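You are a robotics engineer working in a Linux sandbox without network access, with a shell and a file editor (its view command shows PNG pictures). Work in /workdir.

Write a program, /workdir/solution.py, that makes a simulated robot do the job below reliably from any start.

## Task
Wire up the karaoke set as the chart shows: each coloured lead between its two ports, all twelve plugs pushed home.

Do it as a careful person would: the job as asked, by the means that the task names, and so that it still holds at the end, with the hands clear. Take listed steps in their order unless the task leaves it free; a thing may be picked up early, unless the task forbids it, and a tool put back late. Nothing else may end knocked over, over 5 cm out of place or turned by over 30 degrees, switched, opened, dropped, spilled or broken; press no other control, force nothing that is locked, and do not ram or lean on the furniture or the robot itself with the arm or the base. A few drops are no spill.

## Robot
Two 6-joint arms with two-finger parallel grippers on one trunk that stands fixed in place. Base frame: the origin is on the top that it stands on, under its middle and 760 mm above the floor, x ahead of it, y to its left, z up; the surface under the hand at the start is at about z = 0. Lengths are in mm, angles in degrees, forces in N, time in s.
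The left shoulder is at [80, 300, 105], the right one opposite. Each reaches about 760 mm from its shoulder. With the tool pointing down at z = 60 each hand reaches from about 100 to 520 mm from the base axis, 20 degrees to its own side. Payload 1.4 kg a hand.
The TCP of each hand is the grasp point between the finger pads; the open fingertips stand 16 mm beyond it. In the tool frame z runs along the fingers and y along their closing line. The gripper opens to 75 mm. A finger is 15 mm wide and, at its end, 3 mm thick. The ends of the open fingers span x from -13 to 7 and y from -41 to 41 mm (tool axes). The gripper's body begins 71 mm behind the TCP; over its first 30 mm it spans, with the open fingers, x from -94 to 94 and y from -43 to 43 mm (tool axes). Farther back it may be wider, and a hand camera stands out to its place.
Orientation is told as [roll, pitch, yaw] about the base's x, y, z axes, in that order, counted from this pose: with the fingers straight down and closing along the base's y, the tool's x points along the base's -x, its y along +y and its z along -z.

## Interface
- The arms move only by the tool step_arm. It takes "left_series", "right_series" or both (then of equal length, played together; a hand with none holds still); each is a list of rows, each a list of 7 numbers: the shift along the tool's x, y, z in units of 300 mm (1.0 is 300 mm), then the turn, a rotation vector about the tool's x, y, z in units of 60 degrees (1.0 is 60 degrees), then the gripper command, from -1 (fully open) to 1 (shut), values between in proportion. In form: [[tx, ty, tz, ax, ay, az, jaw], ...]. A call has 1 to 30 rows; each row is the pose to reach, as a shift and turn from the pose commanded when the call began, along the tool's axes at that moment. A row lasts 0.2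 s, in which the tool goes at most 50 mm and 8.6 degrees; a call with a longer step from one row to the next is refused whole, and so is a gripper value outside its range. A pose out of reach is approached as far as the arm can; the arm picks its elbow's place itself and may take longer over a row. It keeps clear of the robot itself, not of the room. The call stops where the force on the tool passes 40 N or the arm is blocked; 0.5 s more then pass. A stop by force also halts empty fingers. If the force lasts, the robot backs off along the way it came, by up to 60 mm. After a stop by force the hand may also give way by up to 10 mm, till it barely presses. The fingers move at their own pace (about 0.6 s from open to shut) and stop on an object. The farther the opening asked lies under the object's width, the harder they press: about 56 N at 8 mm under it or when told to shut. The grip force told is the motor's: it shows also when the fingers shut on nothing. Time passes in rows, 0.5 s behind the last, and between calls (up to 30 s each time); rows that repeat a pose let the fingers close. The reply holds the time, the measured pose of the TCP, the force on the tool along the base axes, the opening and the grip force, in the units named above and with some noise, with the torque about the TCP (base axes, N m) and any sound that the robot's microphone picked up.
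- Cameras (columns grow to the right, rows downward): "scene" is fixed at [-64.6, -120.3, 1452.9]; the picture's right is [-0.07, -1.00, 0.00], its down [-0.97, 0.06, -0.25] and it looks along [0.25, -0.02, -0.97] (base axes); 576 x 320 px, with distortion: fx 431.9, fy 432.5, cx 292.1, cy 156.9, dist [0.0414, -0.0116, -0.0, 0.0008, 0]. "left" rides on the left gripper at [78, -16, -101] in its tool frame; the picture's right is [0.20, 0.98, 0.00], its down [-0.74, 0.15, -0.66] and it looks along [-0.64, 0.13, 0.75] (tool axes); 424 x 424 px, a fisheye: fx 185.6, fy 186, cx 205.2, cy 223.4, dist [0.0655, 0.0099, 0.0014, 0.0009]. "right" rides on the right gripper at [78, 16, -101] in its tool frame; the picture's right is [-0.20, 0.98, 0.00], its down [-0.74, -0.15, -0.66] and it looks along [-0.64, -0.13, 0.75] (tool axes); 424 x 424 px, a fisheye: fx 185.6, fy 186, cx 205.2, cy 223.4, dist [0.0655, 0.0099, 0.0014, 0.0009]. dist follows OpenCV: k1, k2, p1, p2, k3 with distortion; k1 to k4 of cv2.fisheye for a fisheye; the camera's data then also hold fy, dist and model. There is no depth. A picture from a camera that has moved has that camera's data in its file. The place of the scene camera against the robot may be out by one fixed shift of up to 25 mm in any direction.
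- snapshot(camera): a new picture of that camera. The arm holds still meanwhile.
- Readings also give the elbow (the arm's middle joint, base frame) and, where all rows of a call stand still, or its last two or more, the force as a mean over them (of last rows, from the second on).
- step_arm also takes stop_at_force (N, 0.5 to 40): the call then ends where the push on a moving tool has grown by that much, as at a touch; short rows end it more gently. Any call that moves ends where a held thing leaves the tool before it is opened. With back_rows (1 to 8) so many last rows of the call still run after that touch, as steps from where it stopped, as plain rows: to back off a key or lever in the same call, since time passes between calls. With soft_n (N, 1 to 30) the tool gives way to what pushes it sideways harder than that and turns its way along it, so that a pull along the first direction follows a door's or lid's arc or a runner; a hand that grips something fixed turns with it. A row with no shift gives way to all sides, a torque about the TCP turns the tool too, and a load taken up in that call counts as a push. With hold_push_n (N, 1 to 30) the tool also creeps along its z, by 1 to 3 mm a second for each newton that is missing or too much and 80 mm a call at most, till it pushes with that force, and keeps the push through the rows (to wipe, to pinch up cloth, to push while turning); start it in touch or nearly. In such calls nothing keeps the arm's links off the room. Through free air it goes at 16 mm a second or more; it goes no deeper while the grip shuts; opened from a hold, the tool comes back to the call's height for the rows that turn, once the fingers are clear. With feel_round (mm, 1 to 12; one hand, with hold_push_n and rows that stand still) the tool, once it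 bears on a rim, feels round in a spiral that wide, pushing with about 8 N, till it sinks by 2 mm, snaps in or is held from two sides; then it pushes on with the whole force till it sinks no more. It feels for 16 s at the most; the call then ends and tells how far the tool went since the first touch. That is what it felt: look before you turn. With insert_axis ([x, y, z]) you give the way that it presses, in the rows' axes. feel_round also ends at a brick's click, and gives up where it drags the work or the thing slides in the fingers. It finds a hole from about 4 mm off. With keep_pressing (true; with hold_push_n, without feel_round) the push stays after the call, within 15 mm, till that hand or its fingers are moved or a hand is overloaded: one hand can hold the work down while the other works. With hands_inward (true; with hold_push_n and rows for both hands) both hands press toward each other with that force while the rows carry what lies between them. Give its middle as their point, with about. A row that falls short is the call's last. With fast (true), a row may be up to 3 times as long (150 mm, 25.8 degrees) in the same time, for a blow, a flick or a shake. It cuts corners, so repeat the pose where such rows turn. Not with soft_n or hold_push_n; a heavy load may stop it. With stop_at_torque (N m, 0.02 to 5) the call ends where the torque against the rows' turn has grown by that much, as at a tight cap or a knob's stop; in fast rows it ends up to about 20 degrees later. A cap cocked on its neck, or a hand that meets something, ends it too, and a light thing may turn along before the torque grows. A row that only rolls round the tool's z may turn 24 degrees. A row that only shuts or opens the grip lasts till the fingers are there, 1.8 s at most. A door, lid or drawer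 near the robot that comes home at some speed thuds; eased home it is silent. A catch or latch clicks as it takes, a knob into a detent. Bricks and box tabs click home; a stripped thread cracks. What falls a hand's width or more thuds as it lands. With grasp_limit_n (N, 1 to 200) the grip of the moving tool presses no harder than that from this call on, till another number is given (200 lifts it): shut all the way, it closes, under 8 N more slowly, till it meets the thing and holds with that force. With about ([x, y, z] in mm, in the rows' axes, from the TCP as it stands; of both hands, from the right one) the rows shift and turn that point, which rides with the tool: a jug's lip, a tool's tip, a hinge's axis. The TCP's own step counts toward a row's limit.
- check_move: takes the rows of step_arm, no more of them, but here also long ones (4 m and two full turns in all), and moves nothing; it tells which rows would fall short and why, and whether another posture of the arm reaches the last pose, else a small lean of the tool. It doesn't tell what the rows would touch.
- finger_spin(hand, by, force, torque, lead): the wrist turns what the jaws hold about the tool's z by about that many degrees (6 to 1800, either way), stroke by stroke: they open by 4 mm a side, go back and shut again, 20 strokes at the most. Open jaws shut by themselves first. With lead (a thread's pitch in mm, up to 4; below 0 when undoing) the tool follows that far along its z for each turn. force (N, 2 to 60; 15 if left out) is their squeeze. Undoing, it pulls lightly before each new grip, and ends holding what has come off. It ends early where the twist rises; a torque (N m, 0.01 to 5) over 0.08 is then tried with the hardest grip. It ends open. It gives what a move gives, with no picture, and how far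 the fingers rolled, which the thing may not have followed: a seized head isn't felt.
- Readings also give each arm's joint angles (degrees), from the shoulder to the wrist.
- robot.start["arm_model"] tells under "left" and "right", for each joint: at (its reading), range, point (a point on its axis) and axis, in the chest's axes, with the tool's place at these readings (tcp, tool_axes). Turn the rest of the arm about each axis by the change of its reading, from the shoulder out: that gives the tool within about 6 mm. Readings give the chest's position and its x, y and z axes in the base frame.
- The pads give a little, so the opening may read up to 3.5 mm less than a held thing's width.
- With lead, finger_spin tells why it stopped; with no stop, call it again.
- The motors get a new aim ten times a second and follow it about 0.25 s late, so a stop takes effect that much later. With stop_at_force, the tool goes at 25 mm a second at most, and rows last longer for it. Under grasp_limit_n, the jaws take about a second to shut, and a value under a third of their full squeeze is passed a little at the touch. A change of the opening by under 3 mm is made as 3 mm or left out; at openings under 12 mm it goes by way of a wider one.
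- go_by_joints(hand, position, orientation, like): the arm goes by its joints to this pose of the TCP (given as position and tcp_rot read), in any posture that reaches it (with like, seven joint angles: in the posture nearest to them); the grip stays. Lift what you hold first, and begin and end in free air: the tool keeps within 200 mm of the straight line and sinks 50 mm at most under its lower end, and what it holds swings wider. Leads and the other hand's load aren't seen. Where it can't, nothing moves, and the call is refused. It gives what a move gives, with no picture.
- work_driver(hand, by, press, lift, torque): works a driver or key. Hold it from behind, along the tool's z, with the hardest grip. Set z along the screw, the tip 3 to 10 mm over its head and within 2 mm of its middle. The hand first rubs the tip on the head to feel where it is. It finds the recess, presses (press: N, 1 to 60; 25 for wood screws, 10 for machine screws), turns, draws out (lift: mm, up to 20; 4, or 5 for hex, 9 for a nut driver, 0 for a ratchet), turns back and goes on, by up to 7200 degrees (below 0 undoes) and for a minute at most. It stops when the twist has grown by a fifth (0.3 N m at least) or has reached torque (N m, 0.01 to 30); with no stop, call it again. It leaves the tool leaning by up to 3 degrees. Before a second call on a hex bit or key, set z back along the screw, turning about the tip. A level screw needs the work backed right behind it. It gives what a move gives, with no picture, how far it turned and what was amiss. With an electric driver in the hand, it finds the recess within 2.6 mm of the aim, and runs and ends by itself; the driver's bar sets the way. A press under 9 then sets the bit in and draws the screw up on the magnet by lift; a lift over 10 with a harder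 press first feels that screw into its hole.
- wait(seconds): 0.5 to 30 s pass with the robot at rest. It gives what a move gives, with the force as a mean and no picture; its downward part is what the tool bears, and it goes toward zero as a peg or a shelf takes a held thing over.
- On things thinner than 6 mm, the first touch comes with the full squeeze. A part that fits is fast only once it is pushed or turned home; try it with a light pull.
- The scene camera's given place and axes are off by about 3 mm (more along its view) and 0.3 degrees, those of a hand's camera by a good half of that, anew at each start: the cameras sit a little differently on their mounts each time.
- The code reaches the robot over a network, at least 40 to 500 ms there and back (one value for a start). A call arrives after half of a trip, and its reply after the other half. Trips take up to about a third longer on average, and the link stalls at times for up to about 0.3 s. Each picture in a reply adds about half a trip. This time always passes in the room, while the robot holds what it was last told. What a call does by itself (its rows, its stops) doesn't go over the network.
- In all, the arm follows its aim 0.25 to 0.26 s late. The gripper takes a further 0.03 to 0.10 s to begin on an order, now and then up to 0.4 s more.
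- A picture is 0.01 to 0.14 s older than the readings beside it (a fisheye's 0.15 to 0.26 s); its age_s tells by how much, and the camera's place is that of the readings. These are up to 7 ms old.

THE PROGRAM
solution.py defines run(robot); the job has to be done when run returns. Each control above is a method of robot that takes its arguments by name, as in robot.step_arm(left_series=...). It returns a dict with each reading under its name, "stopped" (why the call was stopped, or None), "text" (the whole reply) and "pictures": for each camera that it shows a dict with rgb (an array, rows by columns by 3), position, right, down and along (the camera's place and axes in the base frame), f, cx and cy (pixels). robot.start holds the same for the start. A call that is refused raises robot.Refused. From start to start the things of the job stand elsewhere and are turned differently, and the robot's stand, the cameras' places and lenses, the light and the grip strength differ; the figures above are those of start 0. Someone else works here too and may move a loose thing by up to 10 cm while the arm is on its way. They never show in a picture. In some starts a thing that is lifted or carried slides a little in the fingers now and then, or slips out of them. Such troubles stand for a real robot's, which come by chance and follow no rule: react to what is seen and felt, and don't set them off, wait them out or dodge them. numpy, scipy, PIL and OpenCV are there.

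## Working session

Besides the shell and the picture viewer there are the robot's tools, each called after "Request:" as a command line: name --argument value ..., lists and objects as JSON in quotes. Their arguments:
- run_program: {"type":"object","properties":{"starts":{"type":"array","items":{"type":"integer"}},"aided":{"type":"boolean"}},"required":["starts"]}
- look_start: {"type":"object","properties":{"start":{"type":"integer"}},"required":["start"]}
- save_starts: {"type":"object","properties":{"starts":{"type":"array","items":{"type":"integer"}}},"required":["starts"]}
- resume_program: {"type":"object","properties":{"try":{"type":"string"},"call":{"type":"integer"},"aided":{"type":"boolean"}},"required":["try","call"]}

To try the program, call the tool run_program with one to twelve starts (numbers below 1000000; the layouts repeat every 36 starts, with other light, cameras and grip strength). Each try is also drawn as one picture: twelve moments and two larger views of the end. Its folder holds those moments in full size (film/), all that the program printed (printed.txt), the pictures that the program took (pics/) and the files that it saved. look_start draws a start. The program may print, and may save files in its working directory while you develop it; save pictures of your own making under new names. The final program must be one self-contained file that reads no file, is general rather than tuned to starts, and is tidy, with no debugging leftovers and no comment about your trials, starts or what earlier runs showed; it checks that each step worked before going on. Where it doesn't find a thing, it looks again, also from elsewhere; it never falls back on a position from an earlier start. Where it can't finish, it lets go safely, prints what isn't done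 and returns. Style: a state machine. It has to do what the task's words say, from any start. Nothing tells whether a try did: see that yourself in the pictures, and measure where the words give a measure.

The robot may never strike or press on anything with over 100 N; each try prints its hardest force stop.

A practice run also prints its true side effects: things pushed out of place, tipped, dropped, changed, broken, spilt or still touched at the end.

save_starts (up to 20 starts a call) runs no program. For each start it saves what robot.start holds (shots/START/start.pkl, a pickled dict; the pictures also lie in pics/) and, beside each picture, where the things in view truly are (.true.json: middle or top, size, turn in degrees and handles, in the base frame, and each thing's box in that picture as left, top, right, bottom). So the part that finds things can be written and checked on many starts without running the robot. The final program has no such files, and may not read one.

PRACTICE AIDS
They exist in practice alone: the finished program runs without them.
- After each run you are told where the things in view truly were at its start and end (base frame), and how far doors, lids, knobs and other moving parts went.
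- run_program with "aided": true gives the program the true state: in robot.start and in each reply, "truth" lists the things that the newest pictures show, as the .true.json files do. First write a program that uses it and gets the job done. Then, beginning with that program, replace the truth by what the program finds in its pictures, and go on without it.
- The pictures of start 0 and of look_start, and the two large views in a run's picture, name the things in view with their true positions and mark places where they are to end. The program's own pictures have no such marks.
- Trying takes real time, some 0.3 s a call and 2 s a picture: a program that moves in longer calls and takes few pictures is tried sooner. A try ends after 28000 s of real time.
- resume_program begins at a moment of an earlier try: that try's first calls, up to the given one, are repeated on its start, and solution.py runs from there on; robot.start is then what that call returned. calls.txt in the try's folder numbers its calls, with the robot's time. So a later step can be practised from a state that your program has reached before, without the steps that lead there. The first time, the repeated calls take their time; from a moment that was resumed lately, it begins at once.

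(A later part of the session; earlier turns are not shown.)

```bash
cd /workdir && cat src/70_job.py
```

```text
# ---------------------------------------------------------------- the job

# Each lead's port on the mixer, then its other box and its port there.
CHART = {"blue": ("OUT L", "LEFT", "IN"), "yellow": ("MIC 1", "MICS", "A"), "green": ("MIC 2", "MICS", "B"),
         "purple": ("MUSIC L", "MUSIC", "L"), "red": ("MUSIC R", "MUSIC", "R"), "orange": ("OUT R", "RIGHT", "IN")}
PLUGGING_TILTS = (46, 42, 39)  # how far the hand leans back over the cord
PLUGGING_ROLLS = (0, 14, -14, 28, -28)  # how far it leans aside, to keep clear of the next box
SHIFTING_TILTS = (0, 20, -15, -30, 46)
PLUGGING_GRASP = 8.0  # how far behind the middle of its body a plug is held to be plugged in
TWIST = 15.0  # how far a plug is turned to and fro while it is pushed
MOST_PUSH = 10.0  # the lightest box slides under a little more
OPEN = 25.0  # an opening that passes over a plug's body
HOVER, STANDOFF = 45.0, 14.0
TOUCH = 5.0  # how far under the table top the fingertips aim, so as to rest on it
SEARCH = [(0, 0), (0, 0), (0, 0), (0, -1.4), (0, 1.4), (1.3, 0), (-1.3, 0), (0, -2.8), (0, 2.8), (1.5, -1.8), (-1.5, -1.8),
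          (1.5, 1.8), (-1.5, 1.8), (0, 4.2), (0, -4.2), (2.6, 0), (-2.6, 0), (0, 5.6)]  # aside and up from a port
HOME_GAP = 4.0  # the widest gap that a picture may show at a plug that is home
MOST_TURNS = 10


class Socket:
    """A port and how far its plug has got. The gap is that between panel and plug, None while the port is empty."""

    def __init__(self, colour, box, label):
        self.colour, self.box, self.label = colour, box, label
        self.gap, self.home, self.checked = None, False, False
        self.turns = self.troubles = self.shifts = 0

    def __str__(self):
        return f"the {self.colour} plug for {self.box.name} {self.label}"

    @property
    def port(self):
        return self.box.port(self.label)

    @property
    def way(self):
        return heading(self.box.yaw)

    @property
    def left(self):
        return heading(self.box.yaw + 90)

    def plug_at(self, gap):
        return Plug(self.colour, [*(self.port - (gap + BODY_LENGTH / 2) * self.way), 0, self.box.yaw])

    def measure(self, view):
        """Reads the gap off a picture that the box was tracked in. Tells whether the picture settles it."""
        trials = [self.plug_at(gap) for gap in np.arange(0, self.plug_at(0).pin + 1, 2)]
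        plug = max(trials, key=lambda trial: trial.likeness(view))
        if trials[0].sample(view, view.hidden, [-30, -16, 0, 16], [0]).any():
            return False
        if plug.likeness(view) < 0.25:
            self.gap, self.home = None, False
            return True
        ridge = [plug.middle + plug.radius * UP + aside * self.left for aside in (-1.5, 0, 1.5)]
        front, sharpness = plug.colour_end(view, ridge, self.way, np.arange(6, 26, 0.25))
        if sharpness < 0.08:
            return False
        gap = (self.port - plug.middle) @ self.way - front
        self.home &= gap < HOME_GAP
        self.gap = 0.0 if self.home else max(gap, 0.0)
        return True


class Wiring:
    """The state machine. Each state is a method that returns the next one."""

    def __init__(self, robot):
        self.robot, self.arms = robot, [Arm(robot, "left"), Arm(robot, "right")]
        self.boxes, self.sockets, self.loose = {}, [], []
        self.surveys = self.searches = 0
        self.arm = self.socket = self.plug = self.held = None  # what is in work
        self.in_the_way, self.spot = False, None  # whether the plug has to lie elsewhere first, and where
        self.tilt = self.roll = 0
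        self.wall = 0.0  # how deep behind the panel the pin's tip seems to be when it only touches it

    def run(self):
        state = self.survey
        while state:
            try:
                state = state()
            except (Trouble, self.robot.Refused) as trouble:
                print(f"While at '{state.__name__}': {trouble}")
                state = {self.recover: self.finish, self.finish: None}.get(state, self.recover)

    # ---- states that look and decide

    def survey(self):
        """Looks along the row with both hands, finds the boxes and the plugs and calibrates the arms."""
        self.surveys += 1
        views, sightings = [], []

        def look_from(arm, y):
            yaw = (0, 15, -15)[self.surveys % 3 - 1]
            for x, z, tilt in ((290, 200, 44), (280, 140, 18))[:1 if y < 0 else 2]:
                arm.move((np.array([x, y * arm.outward, z]), tool_axes(tilt, yaw)))
                views.append(arm.look())
                sightings.extend((views[-1], box) for box in find_boxes(views[-1], list(PANELS)))

        for arm in self.arms:
            arm.move(self.parking(arm))
            arm.grip(OPEN)
        for arm in self.arms:
            for y in (300, 130, -20):
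                look_from(arm, y)
            arm.move(self.parking(arm))
        middles = [box.pose[1] for _, box in sightings if box.name == "MIXER"]
        for arm, y in product(self.arms, (450, 600)):
            if not middles or y < np.median(middles) * arm.outward + 500:
                look_from(arm, y)
        missing = set(PANELS) - {box.name for _, box in sightings}
        if missing:
            print("Not found:", ", ".join(sorted(missing)))
            return self.survey if self.surveys < 3 else self.finish
        self.boxes = calibrate(self.arms, sightings)
        self.sockets = [Socket(colour, self.boxes[name], label) for colour, (on_mixer, other, on_other) in CHART.items()
                        for name, label in (("MIXER", on_mixer), (other, on_other))]
        for view in views:
            view.shift(*view.arm.chain.forward(view.joints)[:2])
            self.note_plugs(view)
        return self.choose

    def choose(self):
        """Picks the next plug. Those for the mixer lie closest together and have to cross, so they come first."""
        self.spot = None
        waiting = [socket for socket in self.sockets if not socket.home and socket.turns < MOST_TURNS]
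        started = [socket for socket in waiting if socket.gap is not None]
        pairs = {socket: plug for socket, plug in self.pairs().items() if socket in waiting}
        if started:
            return self.take_on(started[0], None, self.verify)
        if len(pairs) < len(waiting) and self.searches < 2:
            return self.search
        if not pairs:
            unchecked = [socket for socket in self.sockets if socket.home and not socket.checked]
            return self.take_on(unchecked[0], None, self.verify) if unchecked else self.finish
        for socket in pairs:
            if socket.turns < 2 and not self.stances_at(socket):
                return self.take_on(socket, None, self.make_room)
        buried = {socket: [other for other in pairs if other is not socket and other.shifts < 2
                           and is_swept(pairs[other], plug, socket.plug_at(0))] for socket, plug in pairs.items()}

        def rank(socket):
            off_centre = abs(socket.port[1] - self.boxes["MIXER"].pose[1])
            outer = socket.box.name != "MIXER"
            return socket.troubles, outer, len(buried[socket]), off_centre if outer else -off_centre

        socket = min(pairs, key=rank)
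        self.in_the_way = bool(buried[socket])
        socket = (buried[socket] or [socket])[0]
        return self.take_on(socket, pairs[socket], self.locate)

    def search(self):
        """Looks over the table in front of the row until every loose plug is known."""
        self.searches += 1
        pairs = self.pairs()
        ports = [socket.port[1] for socket in self.sockets if socket.gap is None and socket not in pairs]
        places = np.linspace(self.boxes["RIGHT"].pose[1] - 120, self.boxes["LEFT"].pose[1] + 120, 7 + self.searches)
        for y in sorted(places, key=lambda y: abs(y - ports[0])):
            if len(self.loose) < sum(socket.gap is None for socket in self.sockets):
                self.use(self.arms[int(y < 0)])
                self.look_down_on(np.array([390 - 55 * self.searches, y, 0]))
        return self.choose

    def make_room(self):
        """Turns a box that stands half behind its neighbour, by pushing one end of its front, until the hand fits."""
        arm, socket, box = self.arm, self.socket, self.socket.box
        self.look_at_port()
        if self.stances_at(socket):
            return self.choose
        blocker = min((other for other in self.boxes.values() if other is not box),
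                      key=lambda other: Block.of_box(other).distance(socket.plug_at(30).middle[None]))
        side = math.copysign(1, (blocker.pose[:3] - box.pose[:3]) @ socket.left)
        first_yaw, force = box.yaw, 4.0
        arm.grip(0)

        def touch(beyond):
            place = box.place([side * (box.panel.half_width - 20), 12]) + beyond * heading(box.yaw - 20 * side)
            axes = tool_axes(52, side * max(side * box.yaw, 5))
            return place - axes @ [-1, 0, 18], axes

        self.travel(raised(touch(-20), 15))
        self.track_box(arm.look())
        arm.move(touch(-4), exact=True)
        for _ in range(20):
            if not self.track_box(arm.look(), pushed=True):
                break
            if side * (box.yaw - first_yaw) > 21 or self.stances_at(socket, margin=9):
                break
            position, axes = touch(4)
            arm.press([(position, axes)], force * heading(box.yaw - 20 * side), position + axes @ [-1, 0, 18], wiggle=True)
            if np.linalg.norm(position - arm.position) > 2.5:
                force = min(force + 1.5, 16)
        arm.move(raised(touch(-25), 10))
        self.look_at_port()
        return self.choose

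    def locate(self):
        """Finds the plug anew from above and settles how to hold it: to plug it in, or first to lay it elsewhere."""
        view = self.look_down_on(self.plug.middle)
        expected, self.plug = self.plug, self.pairs().get(self.socket)
        if self.plug is expected and not (expected.track(view, 8) and expected.likeness(view) > 0.4):
            self.loose.remove(expected)
            return self.choose
        if self.plug is None or np.linalg.norm(self.plug.middle - expected.middle) > 60:
            return self.choose
        self.searches = 0
        for self.tilt, self.roll in [] if self.in_the_way else self.stances_at(self.socket).items():
            if self.can_grasp(self.plug, self.tilt, PLUGGING_GRASP):
                return self.pick
        self.socket.shifts += 1
        self.spot, self.tilt = self.plan_shift(view)
        return self.pick

    def verify(self):
        """Looks at a port from above to see how far its plug is in, and at the plugs beside it."""
        socket = self.socket
        socket.checked = True
        for aside in (0, 35, -35):
            view = self.look_at_port(aside)
            if socket.measure(view):
                break
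        for other in self.sockets:
            if other.home and not other.checked and other.box is socket.box and np.linalg.norm(other.port - socket.port) < 70:
                other.checked = other.measure(view)
        if socket.gap is None:
            raise Trouble(f"{socket} is not in its port")
        return self.choose if socket.home or socket.turns >= MOST_TURNS else self.regrip

    # ---- states that handle a plug

    def pick(self):
        arm, plug = self.arm, self.plug

        def pose(height):
            return raised(grasp_pose(plug, self.tilt, 0 if self.spot else PLUGGING_GRASP), height)

        self.travel(pose(HOVER))
        view = arm.look()
        if not plug.track(view, 8) and plug.likeness(view) < 0.4:
            raise Trouble(f"{self.socket} is no longer where it was")
        arm.move(pose(15), exact=True)
        plug.track(arm.look(), 4)
        arm.move(pose(-TOUCH), pace=4)
        self.loose.remove(plug)
        self.take_hold(plug)
        arm.move(pose(12))
        if self.spot:
            return self.lay_down
        if not self.held.track(arm.look(), 6):
            raise Trouble(f"{self.socket} does not show between the fingers")
        return self.carry

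    def lay_down(self):
        """Lays the held plug on the table, at the spot chosen for it or else where it came from."""
        spot = self.spot or self.plug
        pose = grasp_pose(spot, self.tilt, 0 if self.spot else PLUGGING_GRASP)
        self.travel(raised(pose, HOVER))
        self.check_hold()
        self.arm.move(raised(pose, -TOUCH / 2), pace=7)
        self.let_go()
        self.loose.append(spot)
        return self.choose

    def carry(self):
        """Brings the plug before its port, making sure on the way that the box still stands there."""
        (x, y, _), axes = self.plugging_pose(STANDOFF + 45)
        viewpoints = [(np.array([max(x, LANE - 5), y + aside, 130]), axes) for aside in (0, 50, -50)]
        if np.linalg.norm(self.socket.port - self.plug.middle) < 200 and abs(self.plug.yaw - self.socket.box.yaw) < 35:
            viewpoints.insert(0, raised((self.arm.position, self.arm.axes), 30))
        self.find_box(viewpoints)
        self.check_hold()
        self.travel(raised(self.plugging_pose(STANDOFF), 20))
        self.sight()
        self.wall = 4.0
        return self.enter

    def enter(self):
        """Lines the pin up with the port by sight, then feels for the hole."""
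        arm, socket = self.arm, self.socket
        for gap in (6, 3, 3):
            arm.move(self.plugging_pose(gap), exact=True)
            self.sight()
            if gap < 6 and np.linalg.norm(self.miss()) < 1.5:
                break
        arm.move(self.plugging_pose(-2.5), pace=8, exact=True)
        mouth, correction, depths = socket.port, np.zeros(3), []
        for step, (aside, up) in enumerate(SEARCH):
            offset = aside * socket.left + up * UP
            self.sight()
            pose = self.held.tool_pose(self.tip() + self.miss() + offset + correction, socket.way, self.roll)
            arm.press([pose], (3.5 if step else 2) * socket.way, self.tip(), wiggle=True)
            depths.append((self.tip() - mouth) @ socket.way)
            if depths[-1] > 2 + (np.median(depths[1:-1]) if step > 2 else self.wall):
                return self.push
            if step:
                correction = np.clip(correction + 0.5 * (self.miss() + offset), -3, 3)
        raise Trouble(f"{socket} did not find its hole")

    def regrip(self):
        """Takes hold again of a plug that is only part of the way in."""
        arm, socket = self.arm, self.socket
        socket.turns += 1
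        self.tilt, self.roll = next(iter(self.stances_at(socket).items()), (PLUGGING_TILTS[0], 0))

        def pose(height):
            plug = socket.plug_at(socket.gap)
            return raised(rolled(grasp_pose(plug, self.tilt, PLUGGING_GRASP), plug, self.roll), height)

        self.travel(pose(32), exact=True)
        for height in (16, 1):
            self.track_box(arm.look())
            arm.move(pose(height), exact=True)
        self.take_hold(socket.plug_at(socket.gap))
        self.sight()
        return self.push

    def push(self):
        """Pushes the plug home while twisting it to and fro, which takes less force than would slide the box."""
        arm, socket, held, way = self.arm, self.socket, self.held, self.socket.way
        fresh, snaps = socket.gap is None, arm.snaps
        depth = (self.tip() - socket.port) @ way
        mouth, force, stalls = self.tip() - depth * way, 6.0, 0
        while arm.snaps == snaps and stalls < 4 and depth < held.pin + 10:
            socket.gap = max(held.pin - depth, 0)
            tip = mouth + (depth + 1) * way
            arm.press([held.tool_pose(tip, way, self.roll + TWIST * swing) for swing in (0, 1, -1, 1, -1, 1, -1, 0)],
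                      force * way, tip)
            self.check_hold()
            before, depth = depth, (self.tip() - mouth) @ way
            stalls = stalls + 1 if depth - before < 0.4 else 0
            if stalls and fresh and depth < 10:
                socket.gap, self.wall = None, depth
                socket.turns += 1
                if socket.turns >= MOST_TURNS:
                    raise Trouble(f"{socket} does not go in")
                return self.enter
            if depth - before < 1.5:
                force = min(force + 1.5, MOST_PUSH)
        socket.home = arm.snaps > snaps or (stalls == 4 and not fresh and depth > held.pin - 1)
        socket.gap = 0.0 if socket.home else max(held.pin - depth, 0)
        self.let_go()
        return self.verify

    def recover(self):
        """Frees the hand after a step that failed, laying down what it holds."""
        arm, socket = self.arm, self.socket
        if socket is None:
            return self.survey if self.surveys < 3 else self.finish
        socket.troubles += 1
        if self.held and socket.gap is None and arm.opening > self.held.radius:
            try:
                if np.linalg.norm(self.tip() - socket.port) < STANDOFF:
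                    depth = (self.tip() - socket.port) @ socket.way
                    arm.move((arm.position - (depth + STANDOFF) * socket.way, arm.axes))
                return self.lay_down()
            except Trouble as trouble:
                print(f"While laying a plug down: {trouble}")
        self.let_go()
        return self.choose

    def finish(self):
        for socket in self.sockets:
            if not socket.home:
                print(f"Not done: {socket} is {'not plugged in' if socket.gap is None else 'not pushed home'}.")
        if not self.sockets:
            print("Not done: no lead is plugged in.")
        if self.arm:
            self.let_go()
            self.travel(self.parking(self.arm))

    # ---- what is where

    def note_plugs(self, view):
        """Brings the list of loose plugs up to date with a picture."""
        found = find_plugs(view)
        loose = []
        for colour in COLOURS:
            seated = [socket.plug_at(socket.gap).middle - view.eye for socket in self.sockets
                      if socket.colour == colour and socket.gap is not None]
            new = [plug for plug in found if plug.colour == colour and all(
                np.linalg.norm(np.cross(unit(plug.middle - view.eye), sight)) > 15 for sight in seated)]
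            old = [plug for plug in self.loose if plug.colour == colour and not self.is_gone(plug, view)
                   and all(np.linalg.norm(plug.middle - other.middle) > 20 for other in new)]
            old.sort(key=lambda plug: -np.linalg.norm(plug.middle - view.eye))
            loose += (new + old)[:2 - len(seated)]
        self.loose = loose

    @staticmethod
    def is_gone(plug, view):
        near = np.linalg.norm(plug.middle - view.eye) < 300
        return near and not plug.sample(view, view.hidden, [-30, 0, 30], [0]).any() and not np.any(
            plug.sample(view, view.colour, [-8, 0, 8], [-6, 0, 6]) == plug.label)

    def note_box(self, box, view, least_shift=0.0):
        """Looks for a box in a picture, at its old place first, and notes where it stands. Tells whether it shows."""
        seen = Box(box.name, box.pose, box.yaw)
        if not seen.track(view, 8, self.others(box)):
            seen = next(iter(find_boxes(view, [box.name])), None)
        if seen is None or np.linalg.norm(seen.pose[:2] - box.pose[:2]) > 130:
            return False
        if np.linalg.norm(seen.pose[:2] - box.pose[:2]) >= least_shift:
            vars(box).update(vars(seen))
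        return True

    def track_box(self, view, pushed=False):
        """Follows the box in work from close by. Tells whether it shows."""
        box = self.socket.box
        if pushed:
            box.covariance = box.covariance + np.diag([25, 4, 1, 0, 0, 0.5])
        return box.track(view, 4, self.others(box)) or box.track(view, 16, self.others(box))

    def others(self, box):
        return [other for other in self.boxes.values() if other is not box]

    def pairs(self):
        """The loose plug for each empty socket, matched from left to right."""
        pairs = {}
        for colour in COLOURS:
            plugs = sorted((plug for plug in self.loose if plug.colour == colour), key=lambda plug: plug.middle[1])
            empty = sorted((socket for socket in self.sockets if socket.colour == colour and socket.gap is None),
                           key=lambda socket: socket.port[1])
            if len(plugs) < len(empty):
                empty = [min(empty, key=lambda socket: np.linalg.norm(socket.port - plug.middle)) for plug in plugs]
            pairs.update(zip(empty, plugs))
        return pairs

    def blocks(self, socket):
        """What a hand has to keep clear of while it works for a socket."""
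        return [Block.of_box(box) for box in self.boxes.values()] + [
            Block.of_plug(other.plug_at(other.gap)) for other in self.sockets if other.gap is not None and other is not socket]

    # ---- planning

    def take_on(self, socket, plug, state):
        self.socket, self.plug = socket, plug
        socket.turns += 1
        self.use(self.arm_for(socket, plug))
        return state

    def arm_for(self, socket, plug=None):
        y = socket.port[1] + (plug.middle[1] if plug else 0)
        return self.arms[int(y < 0)]

    def room_at(self, socket, tilt, roll):
        """How near the hand comes to anything while it plugs a socket."""
        def poses(gaps, twists):
            return [rolled(grasp_pose(plug, tilt, PLUGGING_GRASP), plug, roll + twist)
                    for plug, twist in product(map(socket.plug_at, gaps), twists)]

        arm, plug, blocks = self.arm_for(socket), socket.plug_at(0), self.blocks(socket) + [TABLE]
        return min(clearance(hand_shape(arm, OPEN), poses([0, plug.pin + STANDOFF], [0]), blocks),
                   clearance(hand_shape(arm, 2 * plug.radius), poses([0, plug.pin - 5], [-TWIST, TWIST]), blocks))

    def stances_at(self, socket, margin=None):
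        """For each tilt at which the hand fits before a port, the least roll that this takes."""
        stances = {}
        for roll, tilt in product(PLUGGING_ROLLS, PLUGGING_TILTS):
            if tilt not in stances and self.room_at(socket, tilt, roll) > (margin or (4 if socket.turns < 3 else -1)):
                stances[tilt] = roll
        return stances

    def can_grasp(self, plug, tilt, behind):
        pose = grasp_pose(plug, tilt, behind)
        poses = [raised(pose, height) for height in (HOVER, HOVER / 2, 0)]
        return clearance(hand_shape(self.arm, OPEN), poses, self.blocks(self.socket)) > 4 and self.arm.can_take(*poses)

    def plan_shift(self, view):
        """A bare spot for the plug, clear of the other cords' way, from which it can be plugged in, and a tilt to carry it at."""
        plug, socket, blocks = self.plug, self.socket, self.blocks(self.socket)
        others = {other: loose for other, loose in self.pairs().items() if other is not socket}
        mate = next(other for other in self.sockets if other.colour == socket.colour and other is not socket)
        far_end = others[mate].middle if mate in others else mate.port
        leash = max(np.linalg.norm(far_end - end) for end in (plug.middle, socket.port)) + 30

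        def cost(spot):
            buried = sum(is_swept(spot, loose, other.plug_at(0), margin=36) + is_swept(loose, plug, spot)
                         for other, loose in others.items())
            return (np.linalg.norm(spot.middle - plug.middle) + 1.1 * np.linalg.norm(spot.middle - socket.port)
                    + 200 * buried + 2500 * clutter(view, spot, (-40, 40), 24))

        spots = [Plug(plug.colour, [x, plug.middle[1] + dy, plug.radius, 0, 0])
                 for x, dy in product(range(250, 391, 15), range(-180, 181, 12))]
        spots = [spot for spot in spots if np.linalg.norm(spot.middle - far_end) < leash
                 and min(block.distance(np.array([spot.middle, spot.tip])) for block in blocks) > 22]
        tilts = [tilt for tilt in SHIFTING_TILTS if self.can_grasp(plug, tilt, 0)]
        for spot in sorted(spots, key=cost)[:80] if tilts else []:
            sprung = (Plug(plug.colour, [*spot.middle, 0, yaw]) for yaw in (0, 25, -25))
            if all(self.can_grasp(lying, PLUGGING_TILTS[0], PLUGGING_GRASP + 8) for lying in sprung):
                for tilt in tilts:
                    if self.can_grasp(spot, tilt, 0):
                        return spot, tilt
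        raise Trouble(f"no way to lay {socket} elsewhere")

    def plugging_pose(self, gap):
        """The tool's pose that holds the pin's tip so far before the port."""
        return self.held.tool_pose(self.socket.port - gap * self.socket.way, self.socket.way, self.roll)

    @staticmethod
    def parking(arm):
        return np.array([290, 300 * arm.outward, 200]), tool_axes(44, 0)

    # ---- moving and sensing

    def use(self, arm):
        if self.arm not in (None, arm):
            self.travel(self.parking(self.arm))
        self.arm = arm

    def travel(self, *goals, exact=False):
        """Takes the working hand to the first of some poses that it can reach, clear of the boxes and the trunk."""
        arm, blocks = self.arm, self.blocks(self.socket)
        shape = hand_shape(arm, arm.opening, self.held)
        for allowed, goal in product((0, -4), goals):
            for way in routes((arm.position, arm.axes), goal):
                if route_margin(shape, way, blocks) >= allowed and arm.can_follow(*way[1:]):
                    return arm.move(*way[1:], exact=exact)
        raise Trouble(f"no clear way for the {arm.side} hand to {np.round(goals[0][0])}")

    def look_down_on(self, place):
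        self.travel(*[(np.array([np.clip(place[0] - 5, 270, 330), place[1], z]), tool_axes(tilt, 0))
                      for z, tilt in ((135, 10), (120, 22), (115, 34))])
        view = self.arm.look()
        for box in self.boxes.values():
            if box.is_in_plain_view(view):
                self.note_box(box, view, least_shift=10)
        self.note_plugs(view)
        return view

    def look_at_port(self, aside=0):
        socket = self.socket
        self.arm.grip(OPEN)
        x, y, _ = socket.port - 60 * socket.way + aside * socket.left
        return self.find_box([(np.array([max(x, 285), y + further, 115]), tool_axes(25, socket.box.yaw))
                              for further in (0, 60, -60)])

    def find_box(self, viewpoints):
        """Looks from one pose after another until the box in work shows. Returns that picture."""
        for pose in viewpoints:
            self.travel(pose)
            view = self.arm.look()
            if self.note_box(self.socket.box, view):
                return view
        raise Trouble(f"{self.socket.box.name} is not in sight")

    def take_hold(self, plug):
        self.arm.grip(0)
        self.held = HeldPlug(plug, self.arm.position, self.arm.axes)
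        for socket in self.sockets:
            socket.checked = False
        self.check_hold()

    def let_go(self):
        arm = self.arm
        if self.held:
            arm.move((arm.position, arm.axes))
        arm.grip(OPEN)
        self.held = None
        if arm.position[2] < 60:
            arm.move(raised((arm.position, arm.axes), 62 - arm.position[2]))

    def check_hold(self):
        if abs(self.arm.opening - (2 * self.held.radius - 1.3)) > 1.8:
            raise Trouble(f"the fingers do not hold {self.socket} by its body")

    def tip(self):
        return self.held.in_room(self.held.tip, self.arm.position, self.arm.axes)

    def miss(self):
        """The way along the panel from the pin's tip to the port."""
        miss = self.socket.port - self.tip()
        return miss - (miss @ self.socket.way) * self.socket.way

    def sight(self):
        """Takes a picture of the port and the held plug, and corrects the places of both."""
        self.check_hold()
        view = self.arm.look()
        self.track_box(view)
        self.held.track(view, 4)


def run(robot):
    Wiring(robot).run()
```

```bash
cd /workdir && cat dev.py tt.sh rv.py t19.py tm.py ed.py build.sh; sed -n 275,293p src/30_faces.py
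```

```text
# ---- dev harness
import pickle, time, functools, traceback
np.set_printoptions(precision=1,suppress=True,linewidth=200)
LOG=[]; CALLS=[0]; TR=open('trace.txt','w')
def tr(*a): print('%4d'%CALLS[0],*a,file=TR,flush=True)
class Rec:
    def __init__(s,robot): s.r=robot; s.start=dict(robot.start); s.Refused=robot.Refused; s.keep('start',{},robot.start)
    def keep(s,n,k,o): LOG.append((n,k,{a:({c:{x:y for x,y in p.items() if x!='rgb'} for c,p in b.items()} if a=='pictures' else b) for a,b in o.items()}))
    def __getattr__(s,n):
        def f(**k):
            try: o=getattr(s.r,n)(**k)
            except s.Refused as e: tr('REFUSED',n,e); raise
            CALLS[0]+=1; s.keep(n,k,o)
            if o.get('stopped') or o.get('heard') or 'out of reach' in o['text']: tr('   !',o.get('stopped'),o.get('heard'),[l[:160] for l in o['text'].split('\n') if 'reach' in l])
            return o
        return f
def wrap(cls,name,before=None,after=None):
    f=getattr(cls,name)
    @functools.wraps(f)
    def g(s,*a,**k):
        if before: before(s,*a,**k)
        try: o=f(s,*a,**k)
        except Trouble as e:
            if before: tr('   TROUBLE',e)
            raise
        if after: after(s,o,*a,**k)
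        return o
    setattr(cls,name,g)
def snap_state(s):
    d={k:v for k,v in vars(s).items() if k!='robot'}; rs=[a.robot for a in s.arms]
    for a in s.arms: a.robot=None
    STATES.append((CALLS[0],pickle.loads(pickle.dumps(plain(d)))))
    for a,r in zip(s.arms,rs): a.robot=r
def plain(o,memo=None):
    memo={} if memo is None else memo
    if isinstance(o,(Arm,Chain,Box,Plug,Socket)):
        if id(o) not in memo:
            memo[id(o)]=d={'__cls':type(o).__name__}; d.update({k:plain(v,memo) for k,v in vars(o).items() if k!='panel'})
        return memo[id(o)]
    if isinstance(o,dict): return {k:plain(v,memo) for k,v in o.items()}
    if isinstance(o,list): return [plain(v,memo) for v in o]
    return o
def unplain(o,memo=None):
    memo={} if memo is None else memo
    if isinstance(o,dict) and '__cls' in o:
        if id(o) not in memo:
            memo[id(o)]=x=object.__new__(globals()[o['__cls']]); vars(x).update({k:unplain(v,memo) for k,v in o.items() if k!='__cls'})
            if isinstance(x,Box): x.panel=PANELS[x.name]
        return memo[id(o)]
    if isinstance(o,dict): return {k:unplain(v,memo) for k,v in o.items()}
    if isinstance(o,list): return [unplain(v,memo) for v in o]
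    return o
STATES=[]
def boxes(s): return ' '.join('%s(%.0f,%.0f,%.1f)'%(n,*b.pose[[0,1,5]]) for n,b in sorted(s.boxes.items(),key=lambda k:-k[1].pose[1]))
def loose(s): return ' '.join('%s(%.0f,%.0f,%.0f)'%(p.colour[:2],*p.pose[[0,1,4]]) for p in sorted(s.loose,key=lambda p:-p.pose[1]))
def entering(name):
    def f(s):
        snap_state(s); STATES[-1]+=(name,)
        if name!='choose': tr(name.upper(),s.socket,s.arm and s.arm.side,*(('tilt',s.tilt,s.roll,s.plug.pose,'spot',s.spot and s.spot.pose[:2]) if name=='pick' else ()))
    return f
for name in 'survey choose search make_room locate verify pick lay_down carry enter regrip push recover finish'.split():
    wrap(Wiring,name,entering(name),(lambda s,o:tr(boxes(s),'\n    ',loose(s))) if name in('survey','finish','make_room','search') else None)
def force(s): return np.array([o for n,_,o in LOG if 'left_position' in o][-1][s.arm.side+'_wrist_force'])
def on_sight(s,_):
    w=s.socket.way; e=s.socket.port-s.tip(); tr('     gap %.1f side %.1f up %.1f'%(e@w,e@np.cross(UP,w),e[2]),getattr(s,'_F',''),'box',s.socket.box.pose[[0,1,2,5]],'' if s._tb else 'NOBOX','held',s.held.pose[1:],'' if OKS['h'] else 'NOHELD','f',force(s).round()); s._F=''
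OKS={}
wrap(Wiring,'sight',None,on_sight)
wrap(Wiring,'track_box',None,lambda s,o,*a,**k:setattr(s,'_tb',o))
wrap(HeldPlug,'track',None,lambda s,o,*a:OKS.update(h=o))
def on_press(a,o,poses,f,p,wiggle=False):
    s=JOB[0]
    if s.held: w=s.socket.way; e=s.socket.port-s.tip(); tr('     %s%.1f > %.1f side %.1f up %.1f'%('P' if wiggle else 'T',np.linalg.norm(f),e@w,e@np.cross(UP,w),e[2]),'f',force(s).round())
    else: tr('     press %.1f'%np.linalg.norm(f),a.position-poses[0][0],'box',s.socket.box.pose[[0,1,5]],'f',force(s).round())
wrap(Arm,'press',None,on_press); JOB=[None]
wrap(Wiring,'take_hold',None,lambda s,o,p:tr('     hold',s.held.pose,s.arm.opening,'f',force(s).round()))
wrap(Plug,'colour_end',None,lambda s,o,v,st,way,steps:OKS.update(e=(s.middle+o[0]*way,o[1])))
wrap(Socket,'measure',lambda s,v:OKS.update(e=(s.port-99*s.way,0)),lambda s,o,v:tr('     measure',s.label,o,s.gap and round(s.gap,1),'seen %.1f sharp %.2f'%((s.port-OKS['e'][0])@s.way,OKS['e'][1]),s.home,s.box.pose[[0,1,5]]))
wrap(Wiring,'note_box',lambda s,b,*a,**k:setattr(s,'_bp',b.pose),lambda s,o,b,v,least_shift=0:(not o or np.linalg.norm(b.pose-s._bp)>5) and tr('     note',b.name,o,s._bp[[0,1,2,5]],b.pose))
def run(robot):
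    r=Rec(robot); t=time.time()
    try:
        if RESUME:
            job=object.__new__(Wiring); call,d,name=[x for x in pickle.load(open(RESUME[0],'rb')) if x[0]==RESUME[1]][0]
            vars(job).update(unplain(d)); job.robot=r; CALLS[0]=call
            for a in job.arms: a.robot=r; a._read(robot.start) if a.side+'_position' in robot.start else None
            job.survey=getattr(job,name)
        else: job=Wiring(r)
        JOB[0]=job; job.run()
    except Exception: tr(traceback.format_exc()); raise
    finally:
        tr('real time %.0f'%(time.time()-t)); pickle.dump(LOG,open('log.pkl','wb')); pickle.dump(STATES,open('states.pkl','wb'))
RESUME=None
#!/bin/bash
d=${1:-$(ls -d runs/* | tail -1)}; sed -e 's/ (the readings.*//' -e 's/the \([a-z]*\) plug for/\1/' -e 's/  */ /g' -e 's/\[ /[/g' -e 's/ \]/]/g' $d/trace.txt | cut -c1-200
import pickle,json,glob,os,numpy as np,cv2
from sol import *
from mont import mont
np.set_printoptions(precision=1,suppress=True,linewidth=200)
def unplain(o,memo=None):
    memo={} if memo is None else memo
    if isinstance(o,dict) and '__cls' in o:
        if id(o) not in memo:
            memo[id(o)]=x=object.__new__(globals()[o['__cls']]); vars(x).update({k:unplain(v,memo) for k,v in o.items() if k!='__cls'})
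            if isinstance(x,Box): x.panel=PANELS[x.name]
        return memo[id(o)]
    if isinstance(o,dict): return {k:unplain(v,memo) for k,v in o.items()}
    if isinstance(o,list): return [unplain(v,memo) for v in o]
    return o
class Run:
    def __init__(s,name):
        s.d=glob.glob(f'runs/{name}*')[0]; s.L=pickle.load(open(s.d+'/log.pkl','rb')); s.S=pickle.load(open(s.d+'/states.pkl','rb'))
        s.snaps=[i for i,x in enumerate(s.L) if x[0]=='snapshot']
        s.files=sorted((int(os.path.basename(f).split('_')[0]),f) for f in glob.glob(s.d+'/pics/*.png') if not os.path.basename(f).startswith('000'))
        assert len(s.files)==len(s.snaps),(len(s.files),len(s.snaps))
    def state(s,call,after=False):
        c,d,n=[x for x in s.S if x[0]>=call][0] if after else [x for x in s.S if x[0]<=call][-1]
        j=object.__new__(Wiring); vars(j).update(unplain(d)); return j
    def view(s,call,job=None):
        k=max(i for i,c in enumerate(s.snaps) if c<=call); call=s.snaps[k]; job=job or s.state(max(call,[x[0] for x in s.S if x[2]=='choose'][0]))
        side=s.L[call][1]['camera']; p=dict(s.L[call][2]['pictures'][side]); p['rgb']=cv2.imread(s.files[k][1])[...,::-1]
        arm=[a for a in job.arms if a.side==side][0]; arm._read([o for n,_,o in s.L[:call] if 'left_position' in o][-1])
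        class R:
            def snapshot(_,camera): return {'pictures':{camera:p}}
        arm.robot=R(); v=arm.look(); v.call=call; return v
def canvas(v,S=3): return cv2.resize(np.uint8(255*np.clip(v.rgb[...,::-1]/230,0,1)**.8),None,fx=S,fy=S,interpolation=cv2.INTER_CUBIC)
def poly(im,uv,S,col=(0,0,255),closed=False): cv2.polylines(im,[np.int32(((np.asarray(uv)+.5)*S-.5)*16)],closed,col,1,cv2.LINE_AA,4)
def dots(im,uv,S,col=(0,0,255)):
    for p in np.asarray(uv): cv2.circle(im,tuple(np.int32(((p+.5)*S-.5)*16)),20,col,-1,cv2.LINE_AA,4)
def crop(im,v,pt,S,h):
    c=np.int32(v.project(pt)*S); im=cv2.copyMakeBorder(im,h,h,h,h,0); c=np.clip(c,0,im.shape[0]-2*h-1); o=im[c[1]:c[1]+2*h,c[0]:c[0]+2*h][::-1,::-1].copy()
    cv2.putText(o,str(v.call),(4,16),0,.55,(0,255,255),1); return o
class Fake:
    class Refused(Exception): pass
    n=0
    def check_move(s,**k): s.n+=1; return {'text':'ok'}
from rv import *
import time
R=Run('035_start18'); j=R.state(34); j.wall=0
for a in j.arms: a.robot=Fake()
print(j.choose().__name__,j.socket,j.in_the_way)
j=R.state(616); v=R.view(620,j); h=j.held; h.sightings=0
for c in (620,622,624,626,628,630): print(h.track(R.view(c,j),4),h.pose)
j=R.state(545); v=R.view(548,j); j.arm.robot=Fake(); t=time.time(); s,tl=j.plan_shift(v); print(j.plug.pose,s.pose,tl,time.time()-t,j.arm.robot.n)
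import pickle,sys,glob,collections,numpy as np
for d in sys.argv[1:]:
    d=glob.glob(f'runs/{d}*')[0]; L=pickle.load(open(d+'/log.pkl','rb')); S=pickle.load(open(d+'/states.pkl','rb'))
    t=0; T=[]
    for n,k,o in L: t=o.get('clock',t); T.append(t)
    A=collections.defaultdict(lambda:np.zeros(6))
    for (c,_,n),(e,_,_) in zip(S,S[1:]+[(len(L)-1,0,0)]):
        seg=L[c+1:e+1]; rows=sum(len(list(k.values())[0]) for m,k,o in seg if m=='step_arm')
        A[n]+=[1,T[e]-T[c],sum(m=='step_arm' for m,_,_ in seg),rows,sum(m=='snapshot' for m,_,_ in seg),sum(m=='check_move' for m,_,_ in seg)]
    print(d,'n,time,steps,rows,pics,checks'); [print('  ',n,a.round().astype(int)) for n,a in A.items()]; print('  ',sum(A.values()).round().astype(int))
def sub(p,*pairs):
    s=open(p).read()
    for a,b in pairs:
        if isinstance(a,tuple):
            assert s.count(a[0])==1,(p,a[0],s.count(a[0]))
            i=s.index(a[0]); k=s.index(a[1],i+1); s=s[:i]+b+s[k:]
        else:
            assert s.count(a)==1,(p,a,s.count(a)); s=s.replace(a,b)
    open(p,'w').write(s)
#!/bin/bash
# build.sh [extra files...] : sol.py = the modules; solution.py = sol.py + extras
cd /workdir; cat src/*.py > sol.py; cat sol.py "$@" > solution.py

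def fine_detail(image):
    """What is left of a picture of 2 mm a pixel without its grain and its shading."""
    return cv2.GaussianBlur(image, (0, 0), 1.3) - cv2.GaussianBlur(image, (0, 0), 4)


def find_boxes(view, names):
    """Searches a picture for the fronts of boxes that stand on the table and face the robot."""
    patterns, hits = {}, {name: [] for name in names}
    for name in names:
        panel = PANELS[name]
        half = np.array([panel.half_width, (panel.top - panel.foot) / 2]) - 5
        window = panel.window((0, (panel.top + panel.foot) / 2), half)
        thinned = np.s_[::2 * ART_SCALE, ::2 * ART_SCALE]
        patterns[name] = (fine_detail(cv2.blur(panel.art, (3, 3))[window][thinned]), panel.grid[window][0, 0])
    a, b = np.meshgrid(np.arange(-320, 321, 2.0), np.arange(-42, 165, 2.0))
    shade = np.log(view.grey.clip(0) + 25)
    blind = view.hidden | cv2.dilate(np.uint8(view.colour > 0), disc(1))
    for yaw, distance in product(range(-24, 25, 8), np.geomspace(150, 400, 26)):
```

```bash
cd /workdir && ./build.sh dev.py && sed -i 's/^print(j.choose/j.arm=None; print(j.choose/' t19.py && time python t19.py
```

```text
locate the yellow plug for MIXER MIC 1 False
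True [ 16.6   0.  -11.2  -2.   -0. ]
True [ 16.6   0.1 -10.4  -1.6  -0. ]
True [ 16.6  -0.1 -10.2  -0.9   0. ]
True [ 16.6  -0.1 -10.5  -1.2   0. ]
True [ 16.6   0.2 -10.4  -1.1  -0. ]
True [ 16.6   0.2 -10.4  -0.4  -0. ]
[ 237.9 -229.     7.5   -0.4   -3.6] [ 280.  -229.     7.5    0.     0. ] 20 0.16213536262512207 7
real	0m1.665s
user	0m1.693s
sys	0m0.134s
```

Request:
run_program --starts '[18,10]'

```text
start 18: the program ran to its end; ended at 1735 s after 1125 calls; force stops 1, the hardest at 42 N; side effects: none; picture: runs/036_start18/film.png
truly, at the start (base frame, mm): blue lead middle [170.0, 43.0, 3.0]; blue plug middle [281.0, -175.0, 8.0], turned -90.0 degrees; blue plug middle [265.0, 266.0, 8.0], turned -89.0 degrees; yellow lead middle [171.0, 47.0, 5.0]; yellow plug middle [273.0, -129.0, 8.0], turned -90.0 degrees; yellow plug middle [240.0, 228.0, 8.0], turned -86.0 degrees; green lead middle [174.0, 54.0, 3.0]; green plug middle [241.0, -90.0, 8.0], turned -98.0 degrees; green plug middle [249.0, 180.0, 8.0], turned -98.0 degrees; purple lead middle [208.0, -460.0, 2.0]; purple plug middle [268.0, -320.0, 6.0], turned -86.0 degrees; purple plug middle [275.0, -593.0, 6.0], turned -87.0 degrees; red lead middle [201.0, -452.0, 2.0]; red plug middle [282.0, -275.0, 6.0], turned -90.0 degrees; red plug middle [282.0, -630.0, 6.0], turned -90.0 degrees; orange lead middle [133.0, -445.0, 3.0]
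truly, at the end (base frame, mm): blue lead middle [251.0, 55.0, 10.0]; blue plug middle [346.0, -100.0, 30.0], turned -90.0 degrees; blue plug middle [432.0, 189.0, 30.0], turned -92.0 degrees; yellow lead middle [257.0, -8.0, 13.0]; yellow plug middle [344.0, -140.0, 30.0], turned -90.0 degrees; yellow plug middle [418.0, 60.0, 30.0], turned -91.0 degrees; green lead middle [282.0, -81.0, 16.0]; green plug middle [345.0, -180.0, 30.0], turned -90.0 degrees; green plug middle [416.0, 1.0, 30.0], turned -91.0 degrees; purple lead middle [189.0, -375.0, 8.0]; purple plug middle [262.0, -270.0, 6.0], turned -106.0 degrees; purple plug middle [279.0, -471.0, 30.0], turned -75.0 degrees; red lead middle [208.0, -401.0, 13.0]; red plug middle [335.0, -260.0, 30.0], turned -90.0 degrees; red plug middle [289.0, -531.0, 29.0], turned -74.0 degrees; orange lead middle [305.0, -483.0, 25.0]
While at 'locate': no way to lay the purple plug for MIXER MUSIC L elsewhere
While at 'locate': no way to lay the purple plug for MIXER MUSIC L elsewhere
While at 'enter': the red plug for MUSIC R did not find its hole
While laying a plug down: the right arm was stopped: stopped in row 14 (right hand): the held thing left the tool; the commanded pose is now the measured one
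While at 'push': the right arm was stopped: stopped in row 1 (right hand): the force on the tool passed its limit at 42 N (the readings are from after the stop); the commanded pose is now the measured one
While at 'regrip': the fingers do not hold the orange plug for RIGHT IN by its body
While at 'verify': the orange plug for RIGHT IN is not in its port
While at 'pick': the red plug for MUSIC R is no longer where it was
While at 'pick': the purple plug for MIXER MUSIC L is no longer where it was
While at 'pick': the red plug for MUSIC R is no longer where it was
While at 'pick': the purple plug for MIXER MUSIC L does not show between the fingers
While at 'pick': the red plug for MUSIC R is no longer where it was
While at 'verify': the orange plug for RIGHT IN is not in its port
While at 'pick': the red plug for MUSIC R is no longer where it was
While at 'pick': the purple plug for MIXER MUSIC L is no longer where it was
While at 'verify': no clear way for the right hand to [ 463. -624.  115.]
While at 'pick': the red plug for MUSIC R does not show between the fingers
While at 'pick': the red plug for MUSIC R does not show between the fingers
While at 'pick': the red plug for MUSIC R does not show between the fingers
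While at 'pick': the red plug for MUSIC R is no longer where it was
While at 'pick': the red plug for MUSIC R does not show between the fingers
While at 'verify': MUSIC is not in sight
While at 'verify': no clear way for the right hand to [ 463. -624.  115.]
Not done: the purple plug for MIXER MUSIC L is not plugged in.
Not done: the red plug for MUSIC R is not plugged in.

start 10: the program ran to its end; ended at 1326 s after 716 calls; force stops 0; side effects: none; picture: runs/036_start10/film.png
truly, at the start (base frame, mm): blue lead middle [177.0, 106.0, 3.0]; blue plug middle [272.0, -118.0, 8.0], turned -92.0 degrees; blue plug middle [290.0, 322.0, 8.0], turned -92.0 degrees; yellow lead middle [206.0, 99.0, 3.0]; yellow plug middle [289.0, -81.0, 8.0], turned -92.0 degrees; yellow plug middle [300.0, 274.0, 8.0], turned -92.0 degrees; green lead middle [215.0, 108.0, 3.0]; green plug middle [282.0, -30.0, 8.0], turned -93.0 degrees; green plug middle [296.0, 239.0, 8.0], turned -93.0 degrees; purple lead middle [202.0, -382.0, 2.0]; purple plug middle [297.0, -267.0, 6.0], turned -104.0 degrees; purple plug middle [234.0, -530.0, 6.0], turned -104.0 degrees; red lead middle [175.0, -402.0, 2.0]; red plug middle [249.0, -220.0, 6.0], turned -87.0 degrees; red plug middle [267.0, -575.0, 6.0], turned -88.0 degrees; orange lead middle [164.0, -392.0, 3.0]
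truly, at the end (base frame, mm): blue lead middle [238.0, 113.0, 10.0]; blue plug middle [340.0, -48.0, 30.0], turned -89.0 degrees; blue plug middle [431.0, 238.0, 30.0], turned -92.0 degrees; yellow lead middle [250.0, 33.0, 12.0]; yellow plug middle [339.0, -88.0, 30.0], turned -89.0 degrees; yellow plug middle [412.0, 110.0, 30.0], turned -93.0 degrees; green lead middle [275.0, -28.0, 19.0]; green plug middle [342.0, -128.0, 30.0], turned -88.0 degrees; green plug middle [408.0, 50.0, 30.0], turned -94.0 degrees; purple lead middle [340.0, -263.0, 27.0]; purple plug middle [333.0, -168.0, 30.0], turned -89.0 degrees; purple plug middle [500.0, -305.0, 30.0], turned -70.0 degrees; red lead middle [325.0, -325.0, 14.0]; red plug middle [335.0, -208.0, 30.0], turned -89.0 degrees; red plug middle [520.0, -362.0, 30.0], turned -71.0 degrees; orange lead middle [240.0, -397.0, 9.0]
```

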